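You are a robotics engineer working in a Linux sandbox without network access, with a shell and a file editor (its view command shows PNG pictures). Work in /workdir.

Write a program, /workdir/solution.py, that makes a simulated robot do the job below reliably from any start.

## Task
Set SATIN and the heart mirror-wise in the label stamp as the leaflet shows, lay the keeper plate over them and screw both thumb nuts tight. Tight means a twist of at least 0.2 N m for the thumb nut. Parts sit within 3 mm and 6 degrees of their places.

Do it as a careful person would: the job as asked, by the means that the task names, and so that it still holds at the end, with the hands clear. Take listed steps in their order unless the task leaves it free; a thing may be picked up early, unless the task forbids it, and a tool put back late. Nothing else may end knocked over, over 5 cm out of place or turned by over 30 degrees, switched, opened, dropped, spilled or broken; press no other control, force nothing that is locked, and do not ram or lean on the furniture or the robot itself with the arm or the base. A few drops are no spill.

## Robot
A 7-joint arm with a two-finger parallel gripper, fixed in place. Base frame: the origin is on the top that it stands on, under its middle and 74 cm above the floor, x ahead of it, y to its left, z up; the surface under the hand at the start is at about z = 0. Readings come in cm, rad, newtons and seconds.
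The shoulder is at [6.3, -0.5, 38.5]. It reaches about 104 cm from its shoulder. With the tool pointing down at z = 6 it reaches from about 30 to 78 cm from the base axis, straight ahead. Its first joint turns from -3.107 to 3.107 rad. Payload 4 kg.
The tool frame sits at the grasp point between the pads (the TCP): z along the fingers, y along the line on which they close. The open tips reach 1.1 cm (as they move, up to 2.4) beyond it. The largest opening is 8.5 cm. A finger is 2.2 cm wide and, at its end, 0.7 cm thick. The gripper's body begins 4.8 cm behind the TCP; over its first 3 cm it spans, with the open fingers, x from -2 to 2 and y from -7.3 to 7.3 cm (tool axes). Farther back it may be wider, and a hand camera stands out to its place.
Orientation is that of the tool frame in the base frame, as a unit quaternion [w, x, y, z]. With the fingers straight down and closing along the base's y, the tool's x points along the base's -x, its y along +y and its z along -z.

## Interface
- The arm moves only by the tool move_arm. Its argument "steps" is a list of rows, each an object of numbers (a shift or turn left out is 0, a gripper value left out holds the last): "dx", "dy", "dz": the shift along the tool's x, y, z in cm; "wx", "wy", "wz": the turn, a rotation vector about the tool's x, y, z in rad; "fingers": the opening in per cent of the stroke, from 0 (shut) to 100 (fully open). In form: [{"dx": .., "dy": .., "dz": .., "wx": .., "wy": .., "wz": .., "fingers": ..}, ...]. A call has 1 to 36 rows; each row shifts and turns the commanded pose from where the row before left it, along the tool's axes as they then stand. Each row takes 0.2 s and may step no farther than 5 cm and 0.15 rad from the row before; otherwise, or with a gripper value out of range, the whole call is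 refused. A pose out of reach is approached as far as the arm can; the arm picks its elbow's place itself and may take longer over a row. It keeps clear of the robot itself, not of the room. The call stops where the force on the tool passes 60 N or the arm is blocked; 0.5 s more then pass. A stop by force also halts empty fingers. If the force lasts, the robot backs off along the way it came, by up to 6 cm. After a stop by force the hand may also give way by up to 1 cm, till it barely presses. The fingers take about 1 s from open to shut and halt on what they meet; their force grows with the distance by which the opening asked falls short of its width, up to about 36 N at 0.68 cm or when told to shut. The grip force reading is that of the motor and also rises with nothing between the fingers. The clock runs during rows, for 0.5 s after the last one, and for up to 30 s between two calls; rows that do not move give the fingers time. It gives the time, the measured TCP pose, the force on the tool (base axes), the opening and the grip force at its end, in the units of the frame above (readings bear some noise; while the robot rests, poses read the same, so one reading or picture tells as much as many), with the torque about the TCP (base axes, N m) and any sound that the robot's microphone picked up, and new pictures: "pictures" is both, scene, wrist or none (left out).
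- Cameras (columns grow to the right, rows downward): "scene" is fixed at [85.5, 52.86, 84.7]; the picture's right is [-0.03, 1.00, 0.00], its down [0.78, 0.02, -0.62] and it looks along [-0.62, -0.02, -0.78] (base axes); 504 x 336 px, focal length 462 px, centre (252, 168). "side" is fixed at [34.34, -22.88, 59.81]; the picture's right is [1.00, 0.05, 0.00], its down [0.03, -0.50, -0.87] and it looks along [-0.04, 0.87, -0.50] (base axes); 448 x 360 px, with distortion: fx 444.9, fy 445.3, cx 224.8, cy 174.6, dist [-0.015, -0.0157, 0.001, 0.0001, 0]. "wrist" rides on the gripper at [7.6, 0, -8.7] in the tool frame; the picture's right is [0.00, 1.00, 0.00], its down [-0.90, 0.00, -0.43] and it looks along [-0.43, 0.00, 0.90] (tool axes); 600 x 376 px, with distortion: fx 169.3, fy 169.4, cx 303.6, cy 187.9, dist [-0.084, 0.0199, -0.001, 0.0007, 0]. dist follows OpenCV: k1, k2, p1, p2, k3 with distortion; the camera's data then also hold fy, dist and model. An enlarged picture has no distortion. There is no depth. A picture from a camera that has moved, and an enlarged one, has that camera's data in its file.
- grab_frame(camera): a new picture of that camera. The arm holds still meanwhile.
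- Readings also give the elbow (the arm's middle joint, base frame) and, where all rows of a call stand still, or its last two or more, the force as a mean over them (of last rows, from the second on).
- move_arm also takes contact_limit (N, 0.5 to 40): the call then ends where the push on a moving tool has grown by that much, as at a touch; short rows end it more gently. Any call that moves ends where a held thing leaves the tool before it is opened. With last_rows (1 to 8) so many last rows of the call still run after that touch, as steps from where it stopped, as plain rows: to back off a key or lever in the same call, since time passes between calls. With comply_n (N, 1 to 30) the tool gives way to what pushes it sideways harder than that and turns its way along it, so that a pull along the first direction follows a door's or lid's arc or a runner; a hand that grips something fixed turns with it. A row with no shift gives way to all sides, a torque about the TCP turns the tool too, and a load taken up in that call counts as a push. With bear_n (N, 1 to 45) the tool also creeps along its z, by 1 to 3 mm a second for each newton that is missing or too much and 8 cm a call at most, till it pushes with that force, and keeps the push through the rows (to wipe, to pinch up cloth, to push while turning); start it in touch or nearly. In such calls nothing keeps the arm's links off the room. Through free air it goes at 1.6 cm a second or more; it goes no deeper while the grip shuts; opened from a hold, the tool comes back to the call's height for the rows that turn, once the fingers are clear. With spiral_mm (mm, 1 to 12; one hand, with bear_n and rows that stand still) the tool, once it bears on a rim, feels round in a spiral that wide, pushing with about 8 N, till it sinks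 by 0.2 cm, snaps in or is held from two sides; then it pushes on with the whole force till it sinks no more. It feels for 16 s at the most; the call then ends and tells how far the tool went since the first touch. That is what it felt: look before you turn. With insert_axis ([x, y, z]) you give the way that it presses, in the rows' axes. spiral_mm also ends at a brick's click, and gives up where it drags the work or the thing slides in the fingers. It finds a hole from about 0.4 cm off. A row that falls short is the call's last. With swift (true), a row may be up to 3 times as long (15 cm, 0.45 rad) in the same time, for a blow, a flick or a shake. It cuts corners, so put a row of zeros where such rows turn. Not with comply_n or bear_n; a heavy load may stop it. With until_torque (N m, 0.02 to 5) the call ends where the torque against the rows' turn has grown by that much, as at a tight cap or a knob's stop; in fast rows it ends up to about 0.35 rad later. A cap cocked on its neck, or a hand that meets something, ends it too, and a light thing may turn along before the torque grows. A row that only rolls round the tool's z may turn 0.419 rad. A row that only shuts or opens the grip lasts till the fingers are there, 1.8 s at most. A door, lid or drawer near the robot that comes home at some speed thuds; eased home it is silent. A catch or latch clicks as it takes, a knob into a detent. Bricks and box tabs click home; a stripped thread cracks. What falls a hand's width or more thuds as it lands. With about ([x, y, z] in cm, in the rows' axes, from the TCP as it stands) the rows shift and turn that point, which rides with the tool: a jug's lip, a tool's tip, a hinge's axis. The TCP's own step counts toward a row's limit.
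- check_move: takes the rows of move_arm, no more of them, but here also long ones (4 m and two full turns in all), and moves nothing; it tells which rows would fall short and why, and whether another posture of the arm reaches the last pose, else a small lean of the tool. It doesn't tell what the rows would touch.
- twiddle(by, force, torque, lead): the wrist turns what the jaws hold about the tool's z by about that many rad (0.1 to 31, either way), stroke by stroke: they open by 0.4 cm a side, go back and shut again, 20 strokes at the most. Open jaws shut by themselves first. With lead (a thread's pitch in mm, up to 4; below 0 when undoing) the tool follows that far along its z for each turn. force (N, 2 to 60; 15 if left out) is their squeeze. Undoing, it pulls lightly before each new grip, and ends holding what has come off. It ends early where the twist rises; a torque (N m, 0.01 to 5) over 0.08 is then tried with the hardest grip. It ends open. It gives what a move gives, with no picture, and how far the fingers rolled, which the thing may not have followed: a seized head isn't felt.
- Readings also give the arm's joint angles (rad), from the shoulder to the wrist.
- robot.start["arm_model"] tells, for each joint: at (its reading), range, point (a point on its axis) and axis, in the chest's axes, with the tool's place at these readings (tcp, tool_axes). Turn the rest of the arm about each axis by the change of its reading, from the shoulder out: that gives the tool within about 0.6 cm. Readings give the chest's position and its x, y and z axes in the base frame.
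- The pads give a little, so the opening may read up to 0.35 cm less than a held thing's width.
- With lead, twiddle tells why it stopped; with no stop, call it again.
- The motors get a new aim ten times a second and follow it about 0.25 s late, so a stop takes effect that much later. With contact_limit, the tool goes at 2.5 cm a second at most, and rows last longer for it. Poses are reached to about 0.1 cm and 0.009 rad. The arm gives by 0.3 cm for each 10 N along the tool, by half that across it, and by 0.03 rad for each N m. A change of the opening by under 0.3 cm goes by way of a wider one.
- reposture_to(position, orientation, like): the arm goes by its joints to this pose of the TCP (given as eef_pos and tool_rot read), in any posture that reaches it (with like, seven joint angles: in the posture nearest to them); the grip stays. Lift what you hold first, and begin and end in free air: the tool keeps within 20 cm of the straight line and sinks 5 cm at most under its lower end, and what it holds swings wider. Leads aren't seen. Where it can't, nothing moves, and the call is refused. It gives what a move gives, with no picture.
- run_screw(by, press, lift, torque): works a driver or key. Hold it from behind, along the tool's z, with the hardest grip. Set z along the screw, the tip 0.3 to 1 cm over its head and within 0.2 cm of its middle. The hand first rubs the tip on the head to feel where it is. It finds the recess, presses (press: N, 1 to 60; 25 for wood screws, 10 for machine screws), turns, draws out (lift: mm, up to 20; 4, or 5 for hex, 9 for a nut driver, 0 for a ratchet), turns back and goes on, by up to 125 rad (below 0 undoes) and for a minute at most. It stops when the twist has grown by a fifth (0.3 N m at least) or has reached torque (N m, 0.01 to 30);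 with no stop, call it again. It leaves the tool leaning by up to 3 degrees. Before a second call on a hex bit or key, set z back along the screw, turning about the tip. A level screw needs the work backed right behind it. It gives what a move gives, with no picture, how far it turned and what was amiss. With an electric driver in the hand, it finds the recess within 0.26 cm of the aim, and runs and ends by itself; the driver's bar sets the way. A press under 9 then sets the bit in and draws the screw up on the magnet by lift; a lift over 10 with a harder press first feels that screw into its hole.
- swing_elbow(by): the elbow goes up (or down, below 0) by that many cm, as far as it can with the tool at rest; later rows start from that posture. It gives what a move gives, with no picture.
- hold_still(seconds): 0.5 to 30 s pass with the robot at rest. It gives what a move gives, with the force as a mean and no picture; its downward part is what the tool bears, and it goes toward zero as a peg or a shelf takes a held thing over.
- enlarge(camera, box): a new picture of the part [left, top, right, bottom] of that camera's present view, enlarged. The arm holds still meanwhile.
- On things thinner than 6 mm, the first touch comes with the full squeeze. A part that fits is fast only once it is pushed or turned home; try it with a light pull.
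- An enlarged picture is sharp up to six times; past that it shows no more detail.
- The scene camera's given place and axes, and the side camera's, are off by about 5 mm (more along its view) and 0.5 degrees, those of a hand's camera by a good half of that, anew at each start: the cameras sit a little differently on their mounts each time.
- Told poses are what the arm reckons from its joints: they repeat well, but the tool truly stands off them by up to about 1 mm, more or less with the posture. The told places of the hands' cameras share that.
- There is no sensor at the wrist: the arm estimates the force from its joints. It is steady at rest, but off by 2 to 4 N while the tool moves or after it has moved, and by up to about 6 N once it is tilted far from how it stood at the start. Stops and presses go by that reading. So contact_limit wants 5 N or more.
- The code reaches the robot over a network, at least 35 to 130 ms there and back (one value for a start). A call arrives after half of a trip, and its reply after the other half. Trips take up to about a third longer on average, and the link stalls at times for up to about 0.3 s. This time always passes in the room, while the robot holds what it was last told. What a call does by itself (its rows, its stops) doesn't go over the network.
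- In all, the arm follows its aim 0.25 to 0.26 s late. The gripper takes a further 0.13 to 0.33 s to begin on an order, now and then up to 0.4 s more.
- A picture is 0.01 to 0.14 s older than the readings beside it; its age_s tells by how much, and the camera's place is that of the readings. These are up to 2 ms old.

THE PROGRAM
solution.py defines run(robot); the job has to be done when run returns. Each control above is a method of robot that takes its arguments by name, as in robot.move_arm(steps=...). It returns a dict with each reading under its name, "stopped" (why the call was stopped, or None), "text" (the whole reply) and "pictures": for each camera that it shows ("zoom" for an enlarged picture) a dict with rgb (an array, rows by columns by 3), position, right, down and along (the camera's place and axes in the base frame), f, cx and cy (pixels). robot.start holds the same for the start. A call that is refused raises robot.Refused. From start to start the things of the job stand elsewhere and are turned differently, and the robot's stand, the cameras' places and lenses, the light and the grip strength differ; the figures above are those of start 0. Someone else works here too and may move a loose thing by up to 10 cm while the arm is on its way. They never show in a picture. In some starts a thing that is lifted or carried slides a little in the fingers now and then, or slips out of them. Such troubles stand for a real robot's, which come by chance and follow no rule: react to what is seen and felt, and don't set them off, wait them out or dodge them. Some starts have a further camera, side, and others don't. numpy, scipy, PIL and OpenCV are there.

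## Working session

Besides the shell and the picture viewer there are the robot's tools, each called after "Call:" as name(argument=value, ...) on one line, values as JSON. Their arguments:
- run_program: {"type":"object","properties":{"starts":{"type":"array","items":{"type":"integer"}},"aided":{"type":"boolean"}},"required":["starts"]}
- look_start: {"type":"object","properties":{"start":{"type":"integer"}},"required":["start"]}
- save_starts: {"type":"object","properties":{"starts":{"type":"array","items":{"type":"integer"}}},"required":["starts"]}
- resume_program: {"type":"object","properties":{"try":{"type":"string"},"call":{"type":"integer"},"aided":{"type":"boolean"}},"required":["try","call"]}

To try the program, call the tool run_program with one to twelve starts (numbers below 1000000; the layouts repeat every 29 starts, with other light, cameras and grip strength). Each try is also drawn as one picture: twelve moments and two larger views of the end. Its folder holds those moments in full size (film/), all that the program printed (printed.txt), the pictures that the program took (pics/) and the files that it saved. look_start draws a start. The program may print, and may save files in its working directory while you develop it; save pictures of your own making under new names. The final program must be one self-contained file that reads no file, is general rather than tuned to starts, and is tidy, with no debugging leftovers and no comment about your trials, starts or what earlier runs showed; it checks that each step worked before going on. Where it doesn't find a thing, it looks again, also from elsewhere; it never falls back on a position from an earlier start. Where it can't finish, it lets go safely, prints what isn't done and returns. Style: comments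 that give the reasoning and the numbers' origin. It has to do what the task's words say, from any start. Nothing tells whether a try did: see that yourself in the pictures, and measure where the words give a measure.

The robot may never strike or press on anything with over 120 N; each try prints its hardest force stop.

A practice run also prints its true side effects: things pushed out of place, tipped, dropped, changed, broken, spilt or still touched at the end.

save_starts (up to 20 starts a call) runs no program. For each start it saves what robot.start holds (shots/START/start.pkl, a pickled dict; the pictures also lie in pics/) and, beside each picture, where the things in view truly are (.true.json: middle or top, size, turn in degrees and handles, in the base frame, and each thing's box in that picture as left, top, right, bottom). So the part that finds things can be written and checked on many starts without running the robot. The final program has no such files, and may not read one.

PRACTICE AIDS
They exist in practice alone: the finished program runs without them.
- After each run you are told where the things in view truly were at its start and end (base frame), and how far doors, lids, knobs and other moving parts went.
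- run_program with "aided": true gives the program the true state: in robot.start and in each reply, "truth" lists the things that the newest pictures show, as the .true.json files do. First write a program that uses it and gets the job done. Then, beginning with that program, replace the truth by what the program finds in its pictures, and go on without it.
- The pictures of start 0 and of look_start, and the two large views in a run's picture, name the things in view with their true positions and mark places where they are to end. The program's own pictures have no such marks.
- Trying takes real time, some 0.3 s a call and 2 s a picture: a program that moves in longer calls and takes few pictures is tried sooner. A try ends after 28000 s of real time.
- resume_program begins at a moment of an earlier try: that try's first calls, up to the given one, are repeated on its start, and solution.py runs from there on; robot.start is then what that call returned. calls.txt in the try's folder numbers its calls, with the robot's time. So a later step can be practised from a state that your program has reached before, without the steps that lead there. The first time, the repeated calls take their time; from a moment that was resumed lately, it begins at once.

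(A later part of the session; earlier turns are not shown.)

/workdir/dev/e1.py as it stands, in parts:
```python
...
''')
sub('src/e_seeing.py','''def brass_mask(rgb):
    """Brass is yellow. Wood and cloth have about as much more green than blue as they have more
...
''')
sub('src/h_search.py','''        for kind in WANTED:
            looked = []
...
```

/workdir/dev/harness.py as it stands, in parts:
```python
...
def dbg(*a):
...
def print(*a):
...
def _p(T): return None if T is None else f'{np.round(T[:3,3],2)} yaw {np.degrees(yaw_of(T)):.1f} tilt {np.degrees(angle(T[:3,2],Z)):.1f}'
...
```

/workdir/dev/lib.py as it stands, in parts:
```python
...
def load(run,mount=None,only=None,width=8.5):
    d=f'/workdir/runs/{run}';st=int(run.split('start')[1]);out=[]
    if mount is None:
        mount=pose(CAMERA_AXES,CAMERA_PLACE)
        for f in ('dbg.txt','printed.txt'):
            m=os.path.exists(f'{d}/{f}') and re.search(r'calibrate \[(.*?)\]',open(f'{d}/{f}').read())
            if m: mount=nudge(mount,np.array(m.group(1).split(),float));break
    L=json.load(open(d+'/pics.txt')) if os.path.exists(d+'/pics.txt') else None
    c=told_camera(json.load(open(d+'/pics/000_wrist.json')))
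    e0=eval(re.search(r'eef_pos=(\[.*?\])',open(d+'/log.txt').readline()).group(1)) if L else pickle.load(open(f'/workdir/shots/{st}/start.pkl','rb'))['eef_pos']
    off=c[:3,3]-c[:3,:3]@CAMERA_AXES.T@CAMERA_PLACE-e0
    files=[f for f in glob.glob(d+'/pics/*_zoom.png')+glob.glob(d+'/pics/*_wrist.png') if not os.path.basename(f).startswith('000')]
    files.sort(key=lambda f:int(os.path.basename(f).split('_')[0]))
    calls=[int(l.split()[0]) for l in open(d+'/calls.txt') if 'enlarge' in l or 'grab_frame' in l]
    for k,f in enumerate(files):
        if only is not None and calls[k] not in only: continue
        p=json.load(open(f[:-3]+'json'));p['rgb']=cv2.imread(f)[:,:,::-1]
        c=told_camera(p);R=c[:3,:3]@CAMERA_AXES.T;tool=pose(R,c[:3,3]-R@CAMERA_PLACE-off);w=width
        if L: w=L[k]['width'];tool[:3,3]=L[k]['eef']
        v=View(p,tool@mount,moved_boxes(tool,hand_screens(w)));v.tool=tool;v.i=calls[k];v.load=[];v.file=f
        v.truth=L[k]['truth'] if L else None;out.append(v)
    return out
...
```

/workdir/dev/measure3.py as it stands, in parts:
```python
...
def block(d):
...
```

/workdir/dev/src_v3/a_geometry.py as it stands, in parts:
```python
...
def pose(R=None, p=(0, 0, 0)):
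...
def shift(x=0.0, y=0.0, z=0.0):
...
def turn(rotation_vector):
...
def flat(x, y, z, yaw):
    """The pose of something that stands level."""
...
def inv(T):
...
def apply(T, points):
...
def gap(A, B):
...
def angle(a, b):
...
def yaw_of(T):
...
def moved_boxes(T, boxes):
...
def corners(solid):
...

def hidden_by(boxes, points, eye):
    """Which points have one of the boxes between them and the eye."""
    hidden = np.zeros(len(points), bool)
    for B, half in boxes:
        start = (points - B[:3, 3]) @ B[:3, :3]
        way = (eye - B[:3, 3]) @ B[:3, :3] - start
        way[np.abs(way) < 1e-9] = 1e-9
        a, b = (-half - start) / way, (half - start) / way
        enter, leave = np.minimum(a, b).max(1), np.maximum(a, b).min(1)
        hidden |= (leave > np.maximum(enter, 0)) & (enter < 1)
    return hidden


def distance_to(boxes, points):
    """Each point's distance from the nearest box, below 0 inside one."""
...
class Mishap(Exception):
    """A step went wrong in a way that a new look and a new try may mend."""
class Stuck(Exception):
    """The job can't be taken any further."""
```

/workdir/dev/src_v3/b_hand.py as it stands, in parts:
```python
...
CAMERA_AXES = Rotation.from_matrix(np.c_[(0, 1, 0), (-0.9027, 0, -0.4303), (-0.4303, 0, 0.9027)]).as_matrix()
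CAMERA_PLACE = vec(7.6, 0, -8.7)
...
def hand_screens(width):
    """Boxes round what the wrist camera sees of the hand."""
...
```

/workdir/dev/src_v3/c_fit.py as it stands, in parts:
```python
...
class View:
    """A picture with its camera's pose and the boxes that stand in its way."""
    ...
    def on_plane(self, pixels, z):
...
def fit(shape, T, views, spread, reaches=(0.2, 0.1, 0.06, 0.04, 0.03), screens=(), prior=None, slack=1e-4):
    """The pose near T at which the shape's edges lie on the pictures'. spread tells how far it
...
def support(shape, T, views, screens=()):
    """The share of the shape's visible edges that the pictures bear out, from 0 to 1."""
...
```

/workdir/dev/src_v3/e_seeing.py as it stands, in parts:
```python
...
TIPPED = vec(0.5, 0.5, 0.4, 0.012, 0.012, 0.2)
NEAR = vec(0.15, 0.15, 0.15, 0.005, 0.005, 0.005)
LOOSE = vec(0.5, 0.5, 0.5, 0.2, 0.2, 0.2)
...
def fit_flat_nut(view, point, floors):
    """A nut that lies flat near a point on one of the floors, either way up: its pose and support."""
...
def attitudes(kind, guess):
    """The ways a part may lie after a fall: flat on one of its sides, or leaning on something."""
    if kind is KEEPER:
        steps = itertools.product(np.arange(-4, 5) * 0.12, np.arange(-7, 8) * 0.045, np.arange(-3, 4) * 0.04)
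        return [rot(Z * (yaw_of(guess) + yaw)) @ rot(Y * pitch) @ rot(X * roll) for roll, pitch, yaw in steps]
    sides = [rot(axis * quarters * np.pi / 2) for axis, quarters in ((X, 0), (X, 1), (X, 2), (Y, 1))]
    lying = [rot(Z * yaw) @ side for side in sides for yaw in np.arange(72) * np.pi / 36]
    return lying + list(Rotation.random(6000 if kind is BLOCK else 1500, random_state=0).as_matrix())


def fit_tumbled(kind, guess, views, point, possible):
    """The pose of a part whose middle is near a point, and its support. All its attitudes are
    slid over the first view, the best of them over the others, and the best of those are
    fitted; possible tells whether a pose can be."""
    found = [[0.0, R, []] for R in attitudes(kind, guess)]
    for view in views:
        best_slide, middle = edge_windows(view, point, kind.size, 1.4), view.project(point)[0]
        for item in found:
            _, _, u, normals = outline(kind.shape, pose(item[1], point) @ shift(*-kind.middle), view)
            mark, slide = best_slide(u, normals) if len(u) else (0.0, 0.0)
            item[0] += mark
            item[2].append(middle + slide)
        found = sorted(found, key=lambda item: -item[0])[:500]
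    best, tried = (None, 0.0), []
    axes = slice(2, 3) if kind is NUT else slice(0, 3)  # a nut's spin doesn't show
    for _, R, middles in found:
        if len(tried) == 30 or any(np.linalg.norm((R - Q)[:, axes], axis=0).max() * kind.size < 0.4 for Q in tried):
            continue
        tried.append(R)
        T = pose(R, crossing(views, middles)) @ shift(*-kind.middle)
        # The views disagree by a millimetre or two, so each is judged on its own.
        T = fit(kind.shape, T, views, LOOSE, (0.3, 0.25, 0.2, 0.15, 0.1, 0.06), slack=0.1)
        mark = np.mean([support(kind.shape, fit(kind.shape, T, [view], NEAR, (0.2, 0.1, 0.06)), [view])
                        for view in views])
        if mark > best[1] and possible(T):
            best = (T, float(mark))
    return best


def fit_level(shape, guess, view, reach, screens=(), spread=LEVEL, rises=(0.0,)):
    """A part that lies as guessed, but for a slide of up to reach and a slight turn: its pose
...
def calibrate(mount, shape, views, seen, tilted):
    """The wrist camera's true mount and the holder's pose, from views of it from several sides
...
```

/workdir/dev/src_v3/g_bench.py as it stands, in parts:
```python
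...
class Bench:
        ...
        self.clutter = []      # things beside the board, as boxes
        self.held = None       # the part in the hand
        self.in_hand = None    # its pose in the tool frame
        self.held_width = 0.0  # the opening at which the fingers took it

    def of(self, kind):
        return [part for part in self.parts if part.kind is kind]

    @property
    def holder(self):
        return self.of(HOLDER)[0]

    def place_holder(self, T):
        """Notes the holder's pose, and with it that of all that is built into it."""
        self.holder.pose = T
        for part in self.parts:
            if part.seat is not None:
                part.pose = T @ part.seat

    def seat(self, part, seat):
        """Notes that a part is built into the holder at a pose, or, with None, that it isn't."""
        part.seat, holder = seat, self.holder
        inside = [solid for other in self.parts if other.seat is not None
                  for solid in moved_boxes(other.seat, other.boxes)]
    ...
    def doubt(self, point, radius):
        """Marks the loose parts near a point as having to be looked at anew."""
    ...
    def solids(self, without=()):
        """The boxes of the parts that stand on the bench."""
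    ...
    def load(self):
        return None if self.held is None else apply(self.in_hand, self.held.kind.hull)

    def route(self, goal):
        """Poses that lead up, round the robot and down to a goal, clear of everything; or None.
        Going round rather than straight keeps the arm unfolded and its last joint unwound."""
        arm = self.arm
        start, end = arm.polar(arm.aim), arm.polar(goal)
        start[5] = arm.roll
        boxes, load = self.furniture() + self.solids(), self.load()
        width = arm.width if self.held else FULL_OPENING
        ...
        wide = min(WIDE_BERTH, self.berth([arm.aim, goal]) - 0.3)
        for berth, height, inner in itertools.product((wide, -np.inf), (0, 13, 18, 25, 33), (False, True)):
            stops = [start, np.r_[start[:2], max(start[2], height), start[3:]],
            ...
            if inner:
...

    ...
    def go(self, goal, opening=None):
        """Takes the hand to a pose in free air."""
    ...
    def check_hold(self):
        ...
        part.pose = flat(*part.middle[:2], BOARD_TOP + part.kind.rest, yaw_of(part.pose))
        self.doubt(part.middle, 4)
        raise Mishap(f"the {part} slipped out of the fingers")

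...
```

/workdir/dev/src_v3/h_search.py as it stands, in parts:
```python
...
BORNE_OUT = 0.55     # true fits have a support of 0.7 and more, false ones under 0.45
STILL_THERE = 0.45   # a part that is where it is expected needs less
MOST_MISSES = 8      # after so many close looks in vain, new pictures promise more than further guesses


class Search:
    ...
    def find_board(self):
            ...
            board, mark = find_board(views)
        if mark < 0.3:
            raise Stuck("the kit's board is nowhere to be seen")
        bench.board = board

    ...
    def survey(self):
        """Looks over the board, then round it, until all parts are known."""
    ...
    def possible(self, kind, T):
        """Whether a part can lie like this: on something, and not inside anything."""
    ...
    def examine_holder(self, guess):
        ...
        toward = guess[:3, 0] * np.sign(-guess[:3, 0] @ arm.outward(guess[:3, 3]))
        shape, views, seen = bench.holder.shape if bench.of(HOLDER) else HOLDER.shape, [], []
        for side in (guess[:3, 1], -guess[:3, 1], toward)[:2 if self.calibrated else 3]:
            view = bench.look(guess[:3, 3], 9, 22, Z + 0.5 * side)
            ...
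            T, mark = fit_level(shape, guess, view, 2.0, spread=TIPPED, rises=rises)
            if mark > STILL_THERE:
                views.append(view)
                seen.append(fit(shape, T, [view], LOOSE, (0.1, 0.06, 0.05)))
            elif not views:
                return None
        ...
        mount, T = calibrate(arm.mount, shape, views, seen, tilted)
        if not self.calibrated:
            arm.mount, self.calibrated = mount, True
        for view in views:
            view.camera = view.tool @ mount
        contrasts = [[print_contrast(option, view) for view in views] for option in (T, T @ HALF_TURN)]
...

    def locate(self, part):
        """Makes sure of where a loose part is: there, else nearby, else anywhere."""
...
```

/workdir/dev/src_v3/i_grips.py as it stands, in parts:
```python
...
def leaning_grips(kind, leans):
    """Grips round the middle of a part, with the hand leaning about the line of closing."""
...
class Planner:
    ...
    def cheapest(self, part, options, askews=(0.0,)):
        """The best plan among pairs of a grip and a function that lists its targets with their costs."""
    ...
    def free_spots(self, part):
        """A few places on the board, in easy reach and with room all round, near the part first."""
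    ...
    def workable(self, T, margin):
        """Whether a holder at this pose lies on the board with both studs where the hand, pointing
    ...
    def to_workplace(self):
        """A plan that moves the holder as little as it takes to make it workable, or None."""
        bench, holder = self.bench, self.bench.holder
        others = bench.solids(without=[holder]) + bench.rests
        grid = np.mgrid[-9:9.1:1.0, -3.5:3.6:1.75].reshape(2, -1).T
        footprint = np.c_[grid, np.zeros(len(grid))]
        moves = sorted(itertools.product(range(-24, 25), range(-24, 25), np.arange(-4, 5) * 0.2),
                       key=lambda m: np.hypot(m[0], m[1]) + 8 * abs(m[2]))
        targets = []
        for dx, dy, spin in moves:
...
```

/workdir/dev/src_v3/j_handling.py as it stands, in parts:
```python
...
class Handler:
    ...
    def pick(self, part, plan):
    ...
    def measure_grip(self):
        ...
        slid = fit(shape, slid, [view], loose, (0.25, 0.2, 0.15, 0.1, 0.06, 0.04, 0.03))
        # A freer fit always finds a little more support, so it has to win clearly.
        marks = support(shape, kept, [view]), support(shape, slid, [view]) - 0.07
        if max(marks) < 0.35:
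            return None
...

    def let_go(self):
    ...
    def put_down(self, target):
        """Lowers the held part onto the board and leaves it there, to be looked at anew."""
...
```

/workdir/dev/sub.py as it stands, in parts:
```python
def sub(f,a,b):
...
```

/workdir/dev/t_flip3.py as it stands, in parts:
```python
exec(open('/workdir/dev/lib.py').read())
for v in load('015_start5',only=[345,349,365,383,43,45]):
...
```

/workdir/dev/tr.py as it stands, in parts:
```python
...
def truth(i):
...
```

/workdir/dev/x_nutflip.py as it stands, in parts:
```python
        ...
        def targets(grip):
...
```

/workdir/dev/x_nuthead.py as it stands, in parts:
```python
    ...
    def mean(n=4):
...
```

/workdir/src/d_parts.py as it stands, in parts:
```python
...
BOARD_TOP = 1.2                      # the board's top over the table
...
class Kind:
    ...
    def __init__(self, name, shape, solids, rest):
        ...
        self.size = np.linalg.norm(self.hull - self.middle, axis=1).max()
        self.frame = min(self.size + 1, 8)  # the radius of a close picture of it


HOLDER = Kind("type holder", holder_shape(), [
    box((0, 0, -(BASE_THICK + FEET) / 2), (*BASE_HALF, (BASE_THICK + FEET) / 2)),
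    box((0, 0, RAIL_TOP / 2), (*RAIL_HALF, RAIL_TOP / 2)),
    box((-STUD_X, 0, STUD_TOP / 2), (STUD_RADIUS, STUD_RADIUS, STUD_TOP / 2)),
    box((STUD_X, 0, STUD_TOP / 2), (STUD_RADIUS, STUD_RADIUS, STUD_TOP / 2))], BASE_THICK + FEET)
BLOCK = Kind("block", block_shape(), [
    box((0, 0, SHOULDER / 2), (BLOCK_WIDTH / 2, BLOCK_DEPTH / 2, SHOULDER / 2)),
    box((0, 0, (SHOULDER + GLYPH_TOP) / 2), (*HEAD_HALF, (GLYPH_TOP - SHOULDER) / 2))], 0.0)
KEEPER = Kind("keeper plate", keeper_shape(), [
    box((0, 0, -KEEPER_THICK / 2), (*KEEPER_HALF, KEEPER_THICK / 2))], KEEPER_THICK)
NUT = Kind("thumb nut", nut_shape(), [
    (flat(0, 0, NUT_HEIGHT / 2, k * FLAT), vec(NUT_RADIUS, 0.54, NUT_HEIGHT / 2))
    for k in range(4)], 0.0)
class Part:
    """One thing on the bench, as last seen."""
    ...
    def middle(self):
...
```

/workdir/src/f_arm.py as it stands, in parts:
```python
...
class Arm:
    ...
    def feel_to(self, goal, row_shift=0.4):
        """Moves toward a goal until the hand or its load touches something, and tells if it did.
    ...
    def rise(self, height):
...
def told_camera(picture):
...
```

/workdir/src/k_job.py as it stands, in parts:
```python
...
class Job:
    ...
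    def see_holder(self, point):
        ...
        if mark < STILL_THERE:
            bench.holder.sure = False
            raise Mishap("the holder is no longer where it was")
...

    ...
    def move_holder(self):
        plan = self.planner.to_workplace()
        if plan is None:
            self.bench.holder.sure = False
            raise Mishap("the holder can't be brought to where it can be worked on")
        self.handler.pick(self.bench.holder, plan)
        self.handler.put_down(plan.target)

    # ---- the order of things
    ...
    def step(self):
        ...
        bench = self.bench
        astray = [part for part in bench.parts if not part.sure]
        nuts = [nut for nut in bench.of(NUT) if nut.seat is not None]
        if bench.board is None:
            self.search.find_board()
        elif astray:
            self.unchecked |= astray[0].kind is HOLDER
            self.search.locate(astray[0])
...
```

View /workdir/dev/sheet.png

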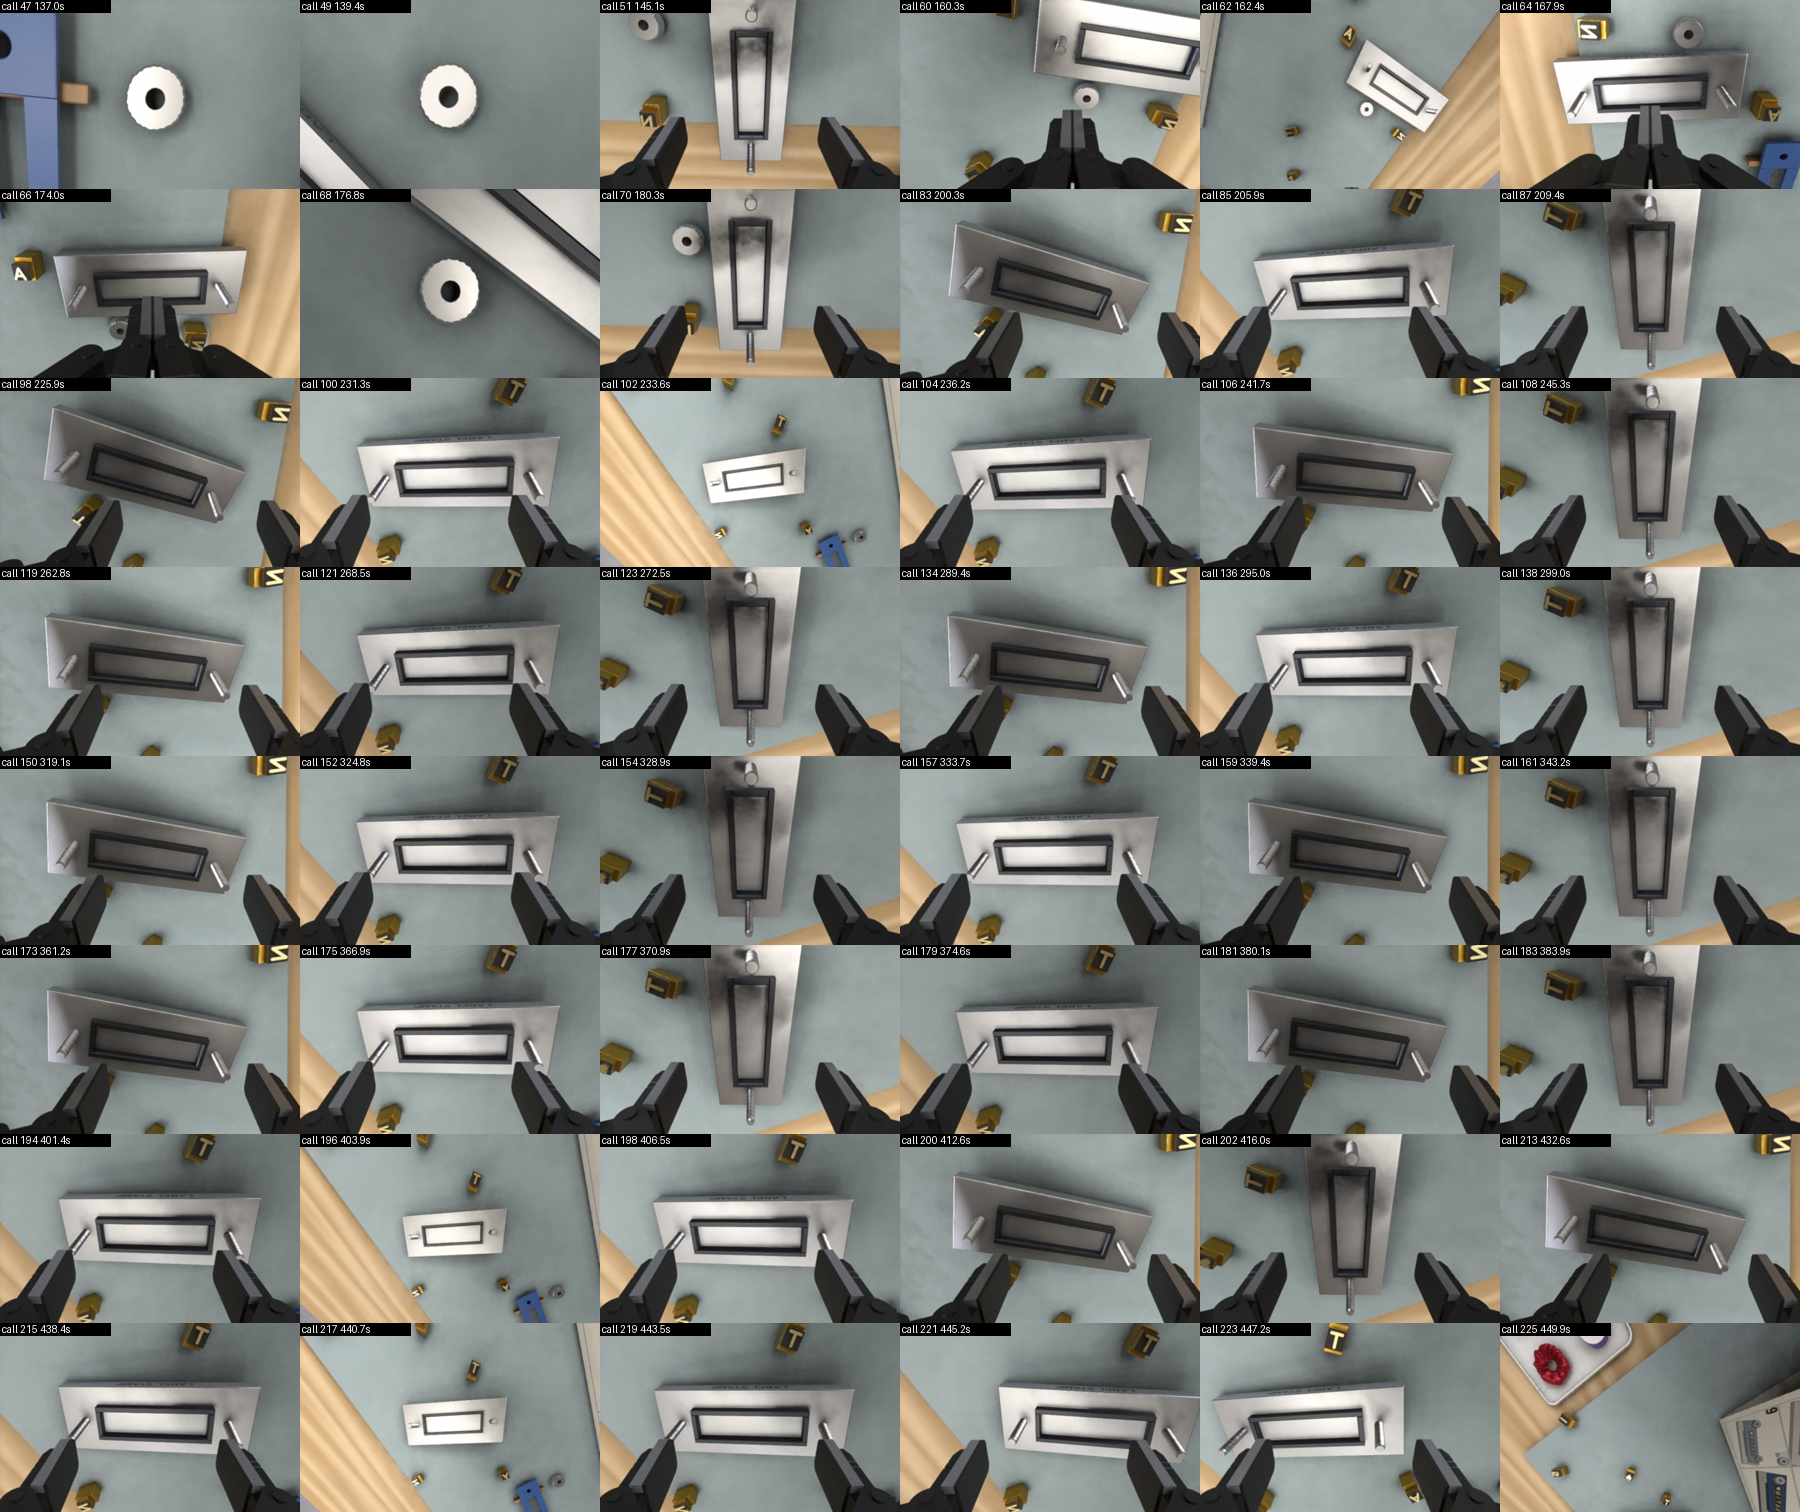

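```bash
cd /workdir; ls shots | tr '\n' ' '; cat dev/tr.py | head -30; cat > dev/t45.py <<'E'
exec(open('/workdir/dev/lib.py').read())
print(1045%29)
d='/workdir/runs/047_start1045'
files=sorted([f for f in glob.glob(d+'/pics/*_zoom.png')],key=lambda f:int(os.path.basename(f).split('_')[0]))
calls=[int(l.split()[0]) for l in open(d+'/calls.txt') if 'enlarge' in l]
def V(c):
    f=files[calls.index(c)];p=json.load(open(f[:-3]+'json'));p['rgb']=cv2.imread(f)[:,:,::-1]
    return View(p,told_camera(p))
for c in (47,49,68):
    v=V(c);pt=v.on_plane((300,190),2.0)[0];T,m=fit_flat_nut(v,pt,[1.2]);print(c,'nut',T[:3,3],m)
for c in (51,64,66,70,83,85,87,98,100):
    v=V(c);print(c,'middle',v.middle,'eye',v.eye)
E
python3 dev/t45.py
```

```text
0 1 10 1000 1001 1002 1003 1004 1005 1006 1007 1008 1009 1011 1012 1013 1014 1015 1016 1017 1018 1019 1020 1021 1022 1023 11 12 13 14 15 16 17 18 19 2 20 21 22 23 24 25 26 27 28 29 3 30 31 32 33 34 35 36 37 38 39 4 5 6 7 8 9 import json,glob,numpy as np
def truth(i):
    T={}
    nuts=[]
    for f in sorted(glob.glob(f'/workdir/shots/{i}/pics/*.true.json')):
        for t in json.load(open(f))['things']:
            if t['name']=='thumb nut':
                if not any(np.allclose(n['centre'],t['centre']) for n in nuts): nuts.append(t)
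            else: T[t['name']]=t
    for k,n in enumerate(nuts): T[f'nut{k}']=n
    return T
if __name__=='__main__':
  for i in range(40):
    T=truth(i)
    s=''
    for n in ['type holder','keeper plate']+[f'letter {c} block' for c in 'satin']+['heart block','nut0','nut1']:
        if n in T:
            c=T[n]['centre']; s+=f"{n.replace('letter ','')[:2]}:{np.hypot(c[0],c[1]):.0f}/{np.degrees(np.arctan2(c[1],c[0])):.0f}/{T[n]['yaw']:.0f} "
        else: s+='-- '
    print(i,s,set(t.get('foot_top_z',[None])[0] for t in T.values()),[k for k in T if 'block' not in k and 'nut' not in k and k not in('type holder','keeper plate')])
1
47 nut [ 46.818 -13.76    1.194] 0.7202077344450052
49 nut [44.971  9.928  1.189] 0.7581378153319189
68 nut [44.695  9.795  1.193] 0.6729942781639526
51 middle [33.86   8.218  1.2  ] eye [39.96  2.18 18.87]
64 middle [37.944  7.63   1.2  ] eye [45.47 15.11 21.67]
66 middle [38.69   8.613  1.2  ] eye [31.27  1.24 21.65]
70 middle [37.69  9.01  1.2 ] eye [44.16  3.14 18.57]
83 middle [52.273 12.271  1.2  ] eye [42.34  8.37 21.76]
85 middle [51.058 11.963  1.2  ] eye [60.74 16.06 21.76]
87 middle [51.08  13.441  1.2  ] eye [54.38  5.52 18.79]
98 middle [52.299 12.441  1.2  ] eye [42.32  8.5  21.77]
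100 middle [50.987 12.     1.2  ] eye [60.69 16.31 21.82]
```

View /workdir/runs/047_start1045/film.png

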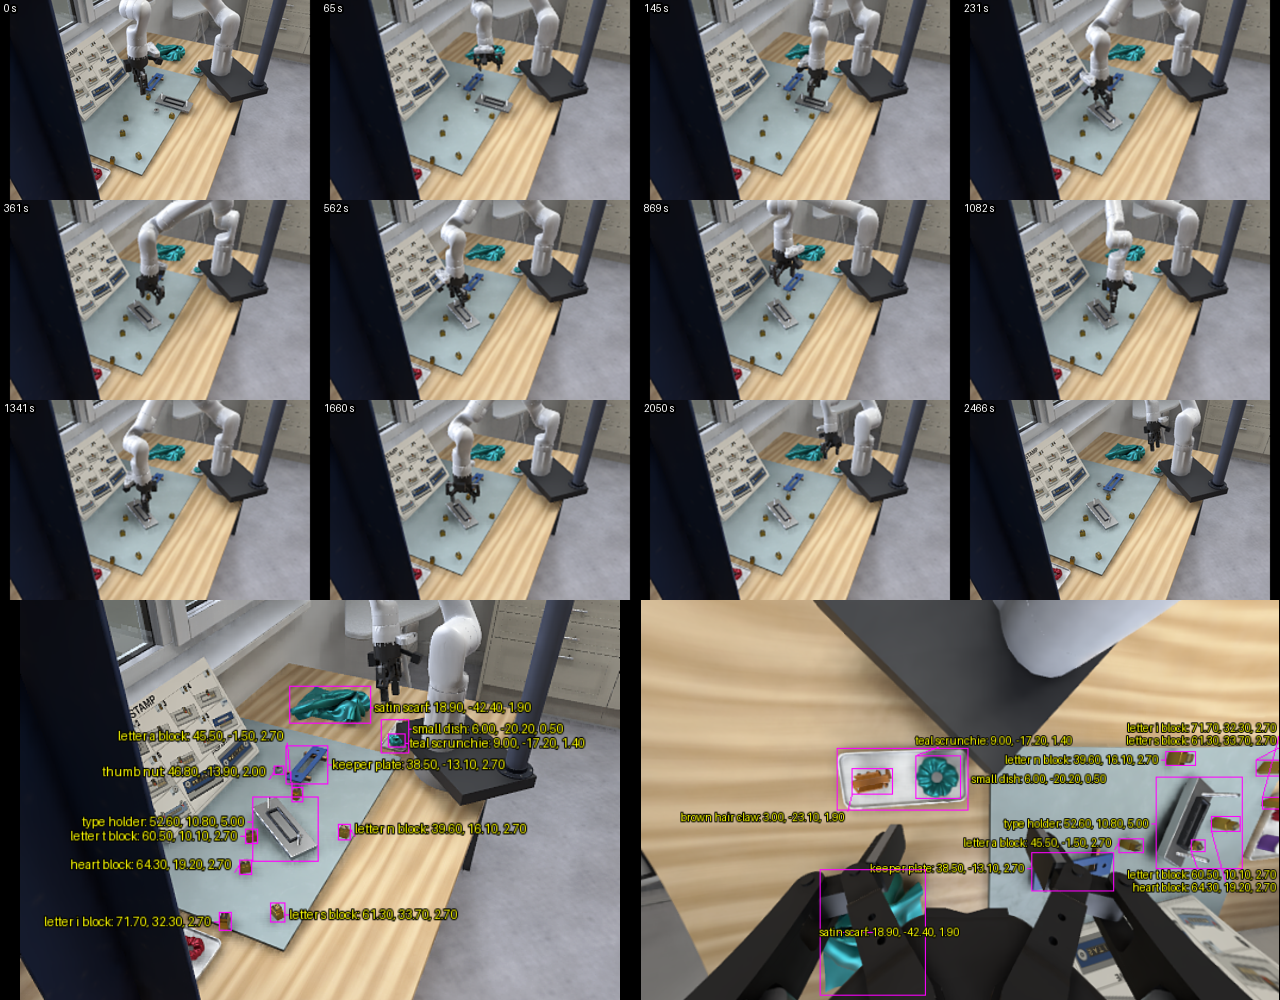

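```bash
cd /workdir; cp -r src dev/src_v4; cat dev/x_drop.py; cat dev/build.sh; cat dev/sub.py; cat > dev/t45.py <<'E'
exec(open('/workdir/dev/lib.py').read())
d='/workdir/runs/047_start1045'
files=sorted([f for f in glob.glob(d+'/pics/*_zoom.png')],key=lambda f:int(os.path.basename(f).split('_')[0]))
calls=[int(l.split()[0]) for l in open(d+'/calls.txt') if 'enlarge' in l]
mount=pose(CAMERA_AXES,CAMERA_PLACE)
def V(c,w=8.0):
    f=files[calls.index(c)];p=json.load(open(f[:-3]+'json'));p['rgb']=cv2.imread(f)[:,:,::-1]
    cam=told_camera(p);tool=cam@inv(pose(CAMERA_AXES,CAMERA_PLACE));v=View(p,tool@mount,moved_boxes(tool,hand_screens(w)));v.tool=tool
    return v
def best(v,xy,yaws):
    return max((fit_level(HOLDER.shape,flat(*xy,2.8,y),v,2.0,spread=TIPPED) for y in yaws),key=lambda r:r[1])
def p(T): return f'{T[:3,3]} yaw {np.degrees(yaw_of(T)):.1f} tilt {np.degrees(angle(T[:3,2],Z)):.1f}'
for c,xy,w in ((51,(35,7),8.4),(64,(38.3,8.1),0),(66,(38.3,8.1),0),(83,(51.7,12.1),8),(85,(51.7,12.1),8),(98,(51.7,12.1),8),(100,(51.7,12.1),8),(213,(51.7,12.1),8),(215,(51.7,12.1),8)):
    v=V(c,w);T,m=best(v,xy,np.arange(0,np.pi,0.1));S=fit(HOLDER.shape,T,[v],LOOSE,(0.1,0.06,0.05))
    print(c,p(T),round(m,2),'| loose',p(S),round(support(HOLDER.shape,S,[v]),2))
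E
python3 dev/t45.py
```

```text
_EXP = [[44.44, 31.25, 27.64], [40.9, 23.84, 27.58], [43.25, 31.55, 33.17]]
_do0 = Job.do
def _shots(self, name, near):
    bench = self.bench
    bench.look(near, 17, 34)
    for t in sorted([t for t in _R.last_truth if name in t['name']], key=lambda t: np.linalg.norm(np.array(t['centre']) - near))[:1]:
        p = np.array(t['centre']); dbg('SHOTS', t['name'], p, t['yaw'], t['tilt'])
        r = 10.5 if 'keeper' in name else 4
        bench.look(p, r, 23 if r > 5 else 19)
        for a in (-2.0, 2.0, 0): bench.look(p, r + 1.5, 24 if r > 5 else 20, Z + 0.7 * rot(Z * a) @ self.arm.outward(p))
def _do(self):
    if not any(np.allclose(self.arm.robot.start['eef_pos'], e) for e in _EXP): return _do0(self)
    bench, arm, pl, h = self.bench, self.arm, self.planner, self.handler
    self.search.find_board(); self.search.survey()
    for nut, tilt in zip(bench.of(NUT), (np.pi / 2, 2.25)):
      try:
        spots = pl.free_spots(nut)
        def targets(grip):
            out = []
            for side in (1, -1):
                for spot in spots:
                    for yaw in np.arange(12) * np.pi / 6:
                        R = rot(Z * yaw) @ rot(grip.closing * side * tilt); x, y, _ = spot - R @ NUT.middle
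                        out.append((0, pose(R, (x, y, BOARD_TOP + (0 if tilt < 2 else 2.5) - (NUT.hull @ R[2]).min()))))
            return out
        plan = pl.cheapest(nut, [(g, targets) for g in leaning_grips(NUT, np.arange(-7, 8) * 0.16)])
        if plan is None:
            tilt = 1.9; plan = pl.cheapest(nut, [(g, targets) for g in leaning_grips(NUT, np.arange(-7, 8) * 0.16)])
        h.pick(nut, plan); h.put_down(plan.target)
      except Exception as e: dbg('ERR', _tb.format_exc()); bench.held = None; arm.grip(8); arm.rise(6)
      _shots(self, 'nut', nut.middle)
    k = bench.of(KEEPER)[0]
    h.pick(k, pl.to_seat(k, KEEPER_SEAT) or pl.to_free_spot(k)); arm.follow([pose(p=k.pose[:3, :3] @ (6.5, 1.5, 0)) @ arm.aim]); arm.grip(7); bench.held = None; arm.rise(5)
    _shots(self, 'keeper', k.middle)
    for b, off in zip(bench.of(BLOCK)[:2], ((1, 0.8, 6), (-4, -2, 6))):
      try:
        h.pick(b, pl.to_seat(b, BLOCK_SEATS[0])); bench.go(self.tool_for(np.eye(4), off)); p = b.middle; arm.grip(5); bench.held = None; arm.rise(5)
        _shots(self, 'block', p)
      except Exception as e: dbg('ERR', _tb.format_exc()); bench.held = None; arm.grip(8); arm.rise(6)
Job.do = _do
#!/bin/bash
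# build.sh [extra files]: dev build with the harness; "final" builds the clean program
cd /workdir
if [ "$1" = final ]; then cat src/*.py > solution.py; else cat src/*.py "$@" dev/harness.py > solution.py; fi
python3 -m py_compile solution.py && wc -l solution.py
def sub(f,a,b):
    f='/workdir/'+f;s=open(f).read(); assert s.count(a)==1,(f,s.count(a),a); open(f,'w').write(s.replace(a,b))
51 [34.802  7.157  2.385] yaw 135.9 tilt 0.2 0.59 | loose [34.741  7.219  2.222] yaw 135.9 tilt 0.6 0.68
64 [38.741  8.239  2.554] yaw 136.8 tilt 0.6 0.65 | loose [38.7    8.231  2.493] yaw 136.8 tilt 0.8 0.68
66 [38.459  8.363  2.514] yaw 136.3 tilt 0.3 0.66 | loose [38.455  8.393  2.473] yaw 136.1 tilt 0.7 0.67
83 [51.707 12.553  2.925] yaw 116.7 tilt 0.7 0.56 | loose [51.703 12.562  2.932] yaw 116.4 tilt 1.6 0.59
85 [51.447 11.94   2.844] yaw 110.8 tilt 0.5 0.5 | loose [51.442 11.958  2.864] yaw 111.2 tilt 1.4 0.51
98 [51.808 12.278  2.937] yaw 115.4 tilt 0.8 0.56 | loose [51.811 12.295  2.926] yaw 115.1 tilt 1.8 0.59
100 [51.508 11.675  2.881] yaw 108.3 tilt 1.0 0.49 | loose [51.497 11.668  2.878] yaw 108.4 tilt 1.8 0.51
213 [52.197 11.523  2.997] yaw 110.3 tilt 0.4 0.54 | loose [52.176 11.525  3.033] yaw 110.0 tilt 0.9 0.56
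215 [51.892 10.98   2.925] yaw 103.6 tilt 0.9 0.5 | loose [51.882 10.986  2.933] yaw 103.8 tilt 1.8 0.52
```

```bash
cd /workdir; python3 - <<'E'
import sys; sys.path.insert(0,'dev')
from sub import sub
sub('src/d_parts.py','''        self.frame = min(self.size + 1, 8)  # the radius of a close picture of it
''','''        self.frame = min(self.size + 1, 8)  # the radius of a close picture of it
        # Points all through it, so close that nothing passes between them when it is carried.
        self.filling = np.vstack([points_in(solid, 1.5) for solid in solids])
''')
sub('src/a_geometry.py','''def hidden_by(boxes, points, eye):''','''def points_in(solid, spacing):
    """A lattice of points that fills a box out to its corners."""
    B, half = solid
    rows = [np.linspace(-h, h, int(np.ceil(2 * h / spacing)) + 1) for h in half]
    return apply(B, list(itertools.product(*rows)))


def hidden_by(boxes, points, eye):''')
sub('src/g_bench.py','apply(self.in_hand, self.held.kind.hull)','apply(self.in_hand, self.held.kind.filling)')
sub('src/g_bench.py','(0, 13, 18, 25, 33)','(0, 8, 13, 18, 25, 33)')
sub('src/e_seeing.py','''    if kind is KEEPER:
        steps = itertools''','''    if kind in (HOLDER, KEEPER):
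        steps = itertools''')
sub('src/e_seeing.py','''def fit_tumbled(kind, guess, views, point, possible):''','''def agreement(shape, T, views):
    """The support for a pose in several views. They disagree by a millimetre or two, so each is
    judged on its own."""
    return float(np.mean([support(shape, fit(shape, T, [view], NEAR, (0.2, 0.1, 0.06)), [view]) for view in views]))


def fit_tumbled(kind, guess, views, point, possible):''')
sub('src/e_seeing.py','''        # The views disagree by a millimetre or two, so each is judged on its own.
        T = fit(kind.shape, T, views, LOOSE, (0.3, 0.25, 0.2, 0.15, 0.1, 0.06), slack=0.1)
        mark = np.mean([support(kind.shape, fit(kind.shape, T, [view], NEAR, (0.2, 0.1, 0.06)), [view])
                        for view in views])
        if mark > best[1] and possible(T):
            best = (T, float(mark))
''','''        T = fit(kind.shape, T, views, LOOSE, (0.3, 0.25, 0.2, 0.15, 0.1, 0.06), slack=0.1)
        mark = agreement(kind.shape, T, views)
        if mark > best[1] and possible(T):
            best = (T, mark)
''')
E
cat >> dev/t45.py <<'E'
print()
for a,b in ((64,66),(83,85),(98,100),(119,121),(213,215)):
    w=0 if a==64 else 8;xy=(38.3,8.1) if a==64 else (51.7,12.1)
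    vs=[V(a,w),V(b,w)];fits=[best(v,xy,np.arange(0,np.pi,0.1))[0] for v in vs]
    seen=[fit(HOLDER.shape,T,[v],LOOSE,(0.1,0.06,0.05)) for T,v in zip(fits,vs)]
    m,L=calibrate(mount,HOLDER.shape,vs,seen,False)
    t=time.time()
    T,mk=fit_tumbled(HOLDER,L,vs,apply(L,HOLDER.middle)+0.6*Z,lambda T:True)
    print(a,'level',p(L),round(agreement(HOLDER.shape,L,vs),2),'| any',p(T),round(mk,2),round(time.time()-t,1))
E
python3 dev/t45.py | tail -5; grep -c "examine type holder" runs/0[23]*/dbg.txt | awk -F: '$2>1' | head -60 | tr '\n' ' '
```

```text
64 level [38.585  8.307  2.797] yaw 136.5 tilt 0.1 0.37 | any [38.69   8.19   2.408] yaw 136.5 tilt 0.4 0.65 3.2
83 level [51.646 12.256  2.805] yaw 113.5 tilt 0.6 0.33 | any [51.509 12.395  3.31 ] yaw 113.2 tilt 6.9 0.7 3.1
98 level [51.736 11.997  2.805] yaw 112.0 tilt 0.8 0.33 | any [51.621 12.11   3.378] yaw 112.2 tilt 6.4 0.69 3.1
119 level [51.936 11.728  2.803] yaw 112.4 tilt 0.6 0.3 | any [51.777 11.932  3.406] yaw 111.9 tilt 6.4 0.67 3.1
213 level [52.083 11.281  2.806] yaw 107.2 tilt 0.6 0.33 | any [51.995 11.426  3.369] yaw 107.1 tilt 7.1 0.71 3.1
runs/021_start1011/dbg.txt:2 runs/022_start1011/dbg.txt:2 runs/024_start2000/dbg.txt:2 runs/039_start1/dbg.txt:2 
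```

```bash
cd /workdir; python3 - <<'E'
import sys; sys.path.insert(0,'dev')
from sub import sub
sub('src/h_search.py','''STILL_THERE = 0.45   # a part that is where it is expected needs less
''','''STILL_THERE = 0.45   # a part that is where it is expected needs less
MAY_LEAN = 0.3       # and a level fit to a plate that leans on something gets less again
''')
sub('src/h_search.py','''        if mark < 0.3:
            return None
        # From above, a plate''','''        if mark < MAY_LEAN:
            return None
        # From above, a plate''')
sub('src/h_search.py','''        shape, views, seen = bench.holder.shape if bench.of(HOLDER) else HOLDER.shape, [], []
''','''        shape, views, seen, marks = bench.holder.shape if bench.of(HOLDER) else HOLDER.shape, [], [], []
''')
sub('src/h_search.py','''            if mark > STILL_THERE:
                views.append(view)
                seen.append(fit(shape, T, [view], LOOSE, (0.1, 0.06, 0.05)))
''','''            if mark > (MAY_LEAN if self.calibrated else STILL_THERE):
                views, marks = views + [view], marks + [mark]
                seen.append(fit(shape, T, [view], LOOSE, (0.1, 0.06, 0.05)))
''')
sub('src/h_search.py','''        if not self.calibrated:
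            arm.mount, self.calibrated = mount, True
        for view in views:
''','''        leaning = self.leaning_holder(shape, T, views) if self.calibrated else None
        if leaning is not None:
            mount, T = arm.mount, leaning
        elif min(marks) < STILL_THERE:
            return None
        if not self.calibrated:
            arm.mount, self.calibrated = mount, True
        for view in views:
''')
sub('src/h_search.py','''    def locate(self, part):''','''    def leaning_holder(self, shape, level, views):
        """The holder's pose if these views clearly show it tilted or raised from a level one, else None.
        A nut under it raises its middle by 0.6 to 1.2 cm."""
        point = apply(level, HOLDER.middle) + 0.9 * Z
        T, mark = fit_tumbled(HOLDER, level, views, point, functools.partial(self.possible, HOLDER))
        if mark < max(BORNE_OUT, agreement(shape, level, views) + CLEAR_WIN):
            return None
        return T if T[2, 2] < np.cos(0.03) or T[2, 3] > level[2, 3] + 0.5 else None

    def locate(self, part):''')
sub('src/h_search.py','''MOST_MISSES = 8 ''','''CLEAR_WIN = 0.07     # a freer fit always finds a little more support, so it has to win by this much
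MOST_MISSES = 8 ''')
sub('src/j_handling.py','''        # A freer fit always finds a little more support, so it has to win clearly.
        marks = support(shape, kept, [view]), support(shape, slid, [view]) - 0.07
''','''        marks = support(shape, kept, [view]), support(shape, slid, [view]) - CLEAR_WIN
''')
sub('src/g_bench.py','''    def place_holder(self, T):''','''    @property
    def propped(self):
        """Whether the holder lies on top of something. Even the keeper plate, the thinnest part,
        raises a corner of it by 0.5 cm."""
        return any(part.sure and part is not self.held
                   and corners(part.solids[0])[::2, 2].max() > BOARD_TOP + 0.35 for part in self.of(HOLDER))

    def place_holder(self, T):''')
sub('src/g_bench.py','''        self.doubt(part.middle, 4)
''','''        self.doubt(part.middle, part.kind.size + 2.5)
''')
sub('src/i_grips.py','''        """A plan that moves the holder as little as it takes to make it workable, or None."""
        bench, holder = self.bench, self.bench.holder
        others = bench.solids(without=[holder]) + bench.rests
''','''        """A plan that moves the holder as little as it takes to make it workable, and clear of
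        whatever it may lie on; or None."""
        bench, holder = self.bench, self.bench.holder
        others = bench.solids(without=[holder]) + bench.rests
        if bench.propped:
            others += moved_boxes(flat(*holder.pose[:2, 3], BOARD_TOP + HOLDER.rest, yaw_of(holder.pose)), HOLDER.solids)
''')
sub('src/k_job.py','''        plan = self.planner.to_workplace()
        if plan is None:
            self.bench.holder.sure = False
            raise Mishap("the holder can't be brought to where it can be worked on")
        self.handler.pick(self.bench.holder, plan)
        self.handler.put_down(plan.target)
''','''        bench, propped = self.bench, self.bench.propped
        plan = self.planner.to_workplace()
        if plan is None:
            bench.doubt(bench.holder.middle, 0)
            raise Mishap("the holder can't be brought to where it can be worked on")
        self.handler.pick(bench.holder, plan)
        if propped:
            # Any part from round about may have got under it, so it is carried higher than a block.
            bench.doubt(bench.holder.middle, 20)
            self.arm.rise(3)
            bench.go(shift(z=4.5) @ plan.target @ inv(bench.in_hand))
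        self.handler.put_down(plan.target)
'''.replace("bench.doubt(bench.holder.middle, 0)","bench.holder.sure = False"))
sub('src/k_job.py','''        astray = [part for part in bench.parts if not part.sure]
''','''        astray = [part for part in bench.of(HOLDER) + bench.parts if not part.sure]
''')
sub('src/k_job.py','''        elif astray:
            self.unchecked |=''','''        elif bench.propped and bench.held is None:   # before any search, as it may hide what is missing
            self.move_holder()
        elif astray:
            self.unchecked |=''')
E
cat > dev/t_prop.py <<'E'
# would a place be found for a holder that lies on a nut or block, in every layout?
exec(open('/workdir/dev/lib.py').read())
print(corners(HOLDER.solids[0])[::2], len(HOLDER.filling), len(KEEPER.filling), len(BLOCK.filling), len(NUT.filling))
class R: pass
def one(i):
    r=R();r.start=pickle.load(open(f'/workdir/shots/{i}/start.pkl','rb'));job=Job(r);job.search.find_board();b=job.bench
    T=truth(i);out=[]
    for n,t in T.items():
        k=HOLDER if 'holder' in n else KEEPER if 'keeper' in n else BLOCK if 'block' in n else NUT if 'nut' in n else None
        if k: b.parts.append(Part(k,flat(*t['centre'],np.radians(t['yaw']))@shift(*-k.middle)))
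    if not b.of(HOLDER): return f'{i} no holder'
    H=b.holder.pose;rng=np.random.default_rng(i)
    plan=job.planner.to_workplace()
    if plan is None: return f'{i} no first plan'
    b.place_holder(shift(z=0.9)@plan.target@turn(Y*0.11));assert b.propped
    t=time.time();p=job.planner.to_workplace()
    return f"{i} first move {gap(H,plan.target):.0f}; propped: {'NONE' if p is None else round(gap(p.target,b.holder.pose))} {time.time()-t:.1f}s"
from multiprocessing import Pool
with Pool(6) as P: print('\n'.join(P.map(one,range(29))))
E
nproc; time python3 dev/t_prop.py
```

```text
2
[[-9.02 -3.5  -1.6 ]
 [-9.02  3.5  -1.6 ]
 [ 9.02 -3.5  -1.6 ]
 [ 9.02  3.5  -1.6 ]] 356 130 39 72
0 first move 0; propped: 9 1.1s
1 first move 20; propped: NONE 5.1s
2 first move 1; propped: NONE 4.6s
3 first move 9; propped: 13 2.1s
4 first move 3; propped: 10 1.0s
5 first move 4; propped: 22 3.4s
6 first move 0; propped: 16 3.9s
7 first move 0; propped: 18 3.1s
8 first move 3; propped: 9 1.6s
9 first move 2; propped: 22 3.8s
10 first move 0; propped: 16 2.6s
11 first move 1; propped: 20 3.1s
12 first move 3; propped: 9 4.7s
13 first move 0; propped: 15 4.0s
14 first move 4; propped: 10 5.0s
15 first move 2; propped: 19 3.7s
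16 first move 0; propped: 12 2.1s
17 first move 1; propped: NONE 5.0s
18 first move 0; propped: 9 1.2s
19 first move 0; propped: 12 1.9s
20 first move 7; propped: 28 4.3s
21 first move 1; propped: 22 2.8s
22 first move 1; propped: NONE 4.2s
23 first move 1; propped: 17 1.7s
24 first move 0; propped: 15 2.6s
25 first move 9; propped: 13 1.5s
26 first move 1; propped: 16 1.9s
27 first move 1; propped: 12 0.9s
28 first move 0; propped: 21 2.5s
real	0m26.985s
user	0m52.249s
sys	0m0.240s
```

```bash
cd /workdir; python3 - <<'E'
import sys; sys.path.insert(0,'dev')
from sub import sub
sub('src/i_grips.py','''        moves = sorted(itertools.product(range(-24, 25), range(-24, 25), np.arange(-4, 5) * 0.2),
                       key=lambda m: np.hypot(m[0], m[1]) + 8 * abs(m[2]))
''','''        shifts = [*range(-48, -12, 2), *range(-12, 13), *range(14, 49, 2)]
        moves = sorted(itertools.product(shifts, shifts, np.arange(-8, 9) * 0.2),
                       key=lambda m: np.hypot(m[0], m[1]) + 8 * abs(m[2]))
''')
E
sed -i 's/Pool(6)/Pool(2)/' dev/t_prop.py; time python3 dev/t_prop.py | tail -29 | tr '\n' '|'
```

```text
0 first move 0; propped: 9 0.4s|1 first move 17; propped: 18 1.8s|2 first move 1; propped: NONE 3.2s|3 first move 9; propped: 14 0.9s|4 first move 3; propped: 10 0.4s|5 first move 4; propped: 21 1.5s|6 first move 0; propped: 16 1.9s|7 first move 0; propped: 18 1.6s|8 first move 3; propped: 9 0.6s|9 first move 2; propped: 23 3.2s|10 first move 0; propped: 16 1.1s|11 first move 1; propped: 21 1.2s|12 first move 3; propped: 9 1.7s|13 first move 0; propped: 15 1.7s|14 first move 4; propped: 10 1.7s|15 first move 2; propped: 16 1.6s|16 first move 0; propped: 12 0.8s|17 first move 1; propped: 20 2.8s|18 first move 0; propped: 9 0.4s|19 first move 0; propped: 12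 0.9s|20 first move 7; propped: 28 2.8s|21 first move 1; propped: 22 1.2s|22 first move 1; propped: 31 1.9s|23 first move 1; propped: 16 0.8s|24 first move 0; propped: 15 1.3s|25 first move 9; propped: 14 1.3s|26 first move 1; propped: 17 1.4s|27 first move 1; propped: 12 1.4s|28 first move 0; propped: 23 3.1s|
real	0m33.964s
user	1m6.668s
sys	0m0.171s
```

```bash
cd /workdir; cat > dev/x_prop.py <<'E'
_do0 = Job.do
_step0 = Job.step
def _step(self):
    if any(p.seat is not None for p in self.bench.parts) and not self.unchecked: raise Stuck('TEST OVER')
    dbg('step propped', self.bench.propped, [str(p) for p in self.bench.parts if not p.sure])
    _step0(self)
def _do(self):
    bench, arm, pl, h = self.bench, self.arm, self.planner, self.handler
    code = int(abs(sum(arm.robot.start['eef_pos'])) * 100 + abs(sum(arm.robot.start['pictures']['scene']['position'])) * 100)
    variants = [(NUT, 4, 0), (BLOCK, 5.5, 0), (NUT, 0.5, 2.7), (NUT, 0.2, 0.2), (BLOCK, 2, 2.6), (NUT, 7.5, 1.5)]
    kind, ox, oy = variants[code % 6]
    self.search.find_board(); self.search.survey()
    holder = bench.holder; targets = []
    for part in bench.of(kind):
        others = bench.solids(without=[holder, part]) + bench.rests
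        for spin in np.arange(-8, 9) * 0.2:
            for sx, sy in itertools.product((1, -1), repeat=2):
                T = flat(*part.middle[:2], BOARD_TOP + HOLDER.rest, yaw_of(holder.pose) + spin) @ shift(-sx * ox, -sy * oy, 0)
                if pl.workable(T, -0.5) and distance_to(others, apply(T, HOLDER.filling)).min() > 1.2:
                    targets.append((0.2 * abs(spin), shift(z=3.2) @ T, part))
    plan = pl.cheapest(holder, [(g, lambda _: [t[:2] for t in targets]) for g in leaning_grips(HOLDER, [0.0, -0.3, 0.3])]) if targets else None
    if plan is None: raise Stuck('no test place')
    part = next(t[2] for t in targets if t[1] is plan.target)
    dbg('TEST', kind.name, ox, oy, part, part.middle, _p(plan.target))
    try:
        h.pick(holder, plan); arm.rise(3.5); bench.go(shift(z=1.5) @ plan.target @ inv(bench.in_hand))
        arm.feel_to(shift(z=-3.3) @ plan.target @ inv(bench.in_hand), 0.2); h.let_go(); arm.rise(6)
        holder.pose = shift(z=-3.2) @ plan.target; holder.sure = False
        if code // 6 % 2:
            spot = pl.free_spots(part)[0]; part.pose = pose(part.pose[:3, :3], (*spot[:2], part.pose[2, 3])); dbg('STALE', part.middle)
    except Mishap as e: dbg('SETUP', e)
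    Job.step = _step
    _do0(self)
Job.do = _do
E
dev/build.sh dev/x_prop.py
```

```text
2703 solution.py
```

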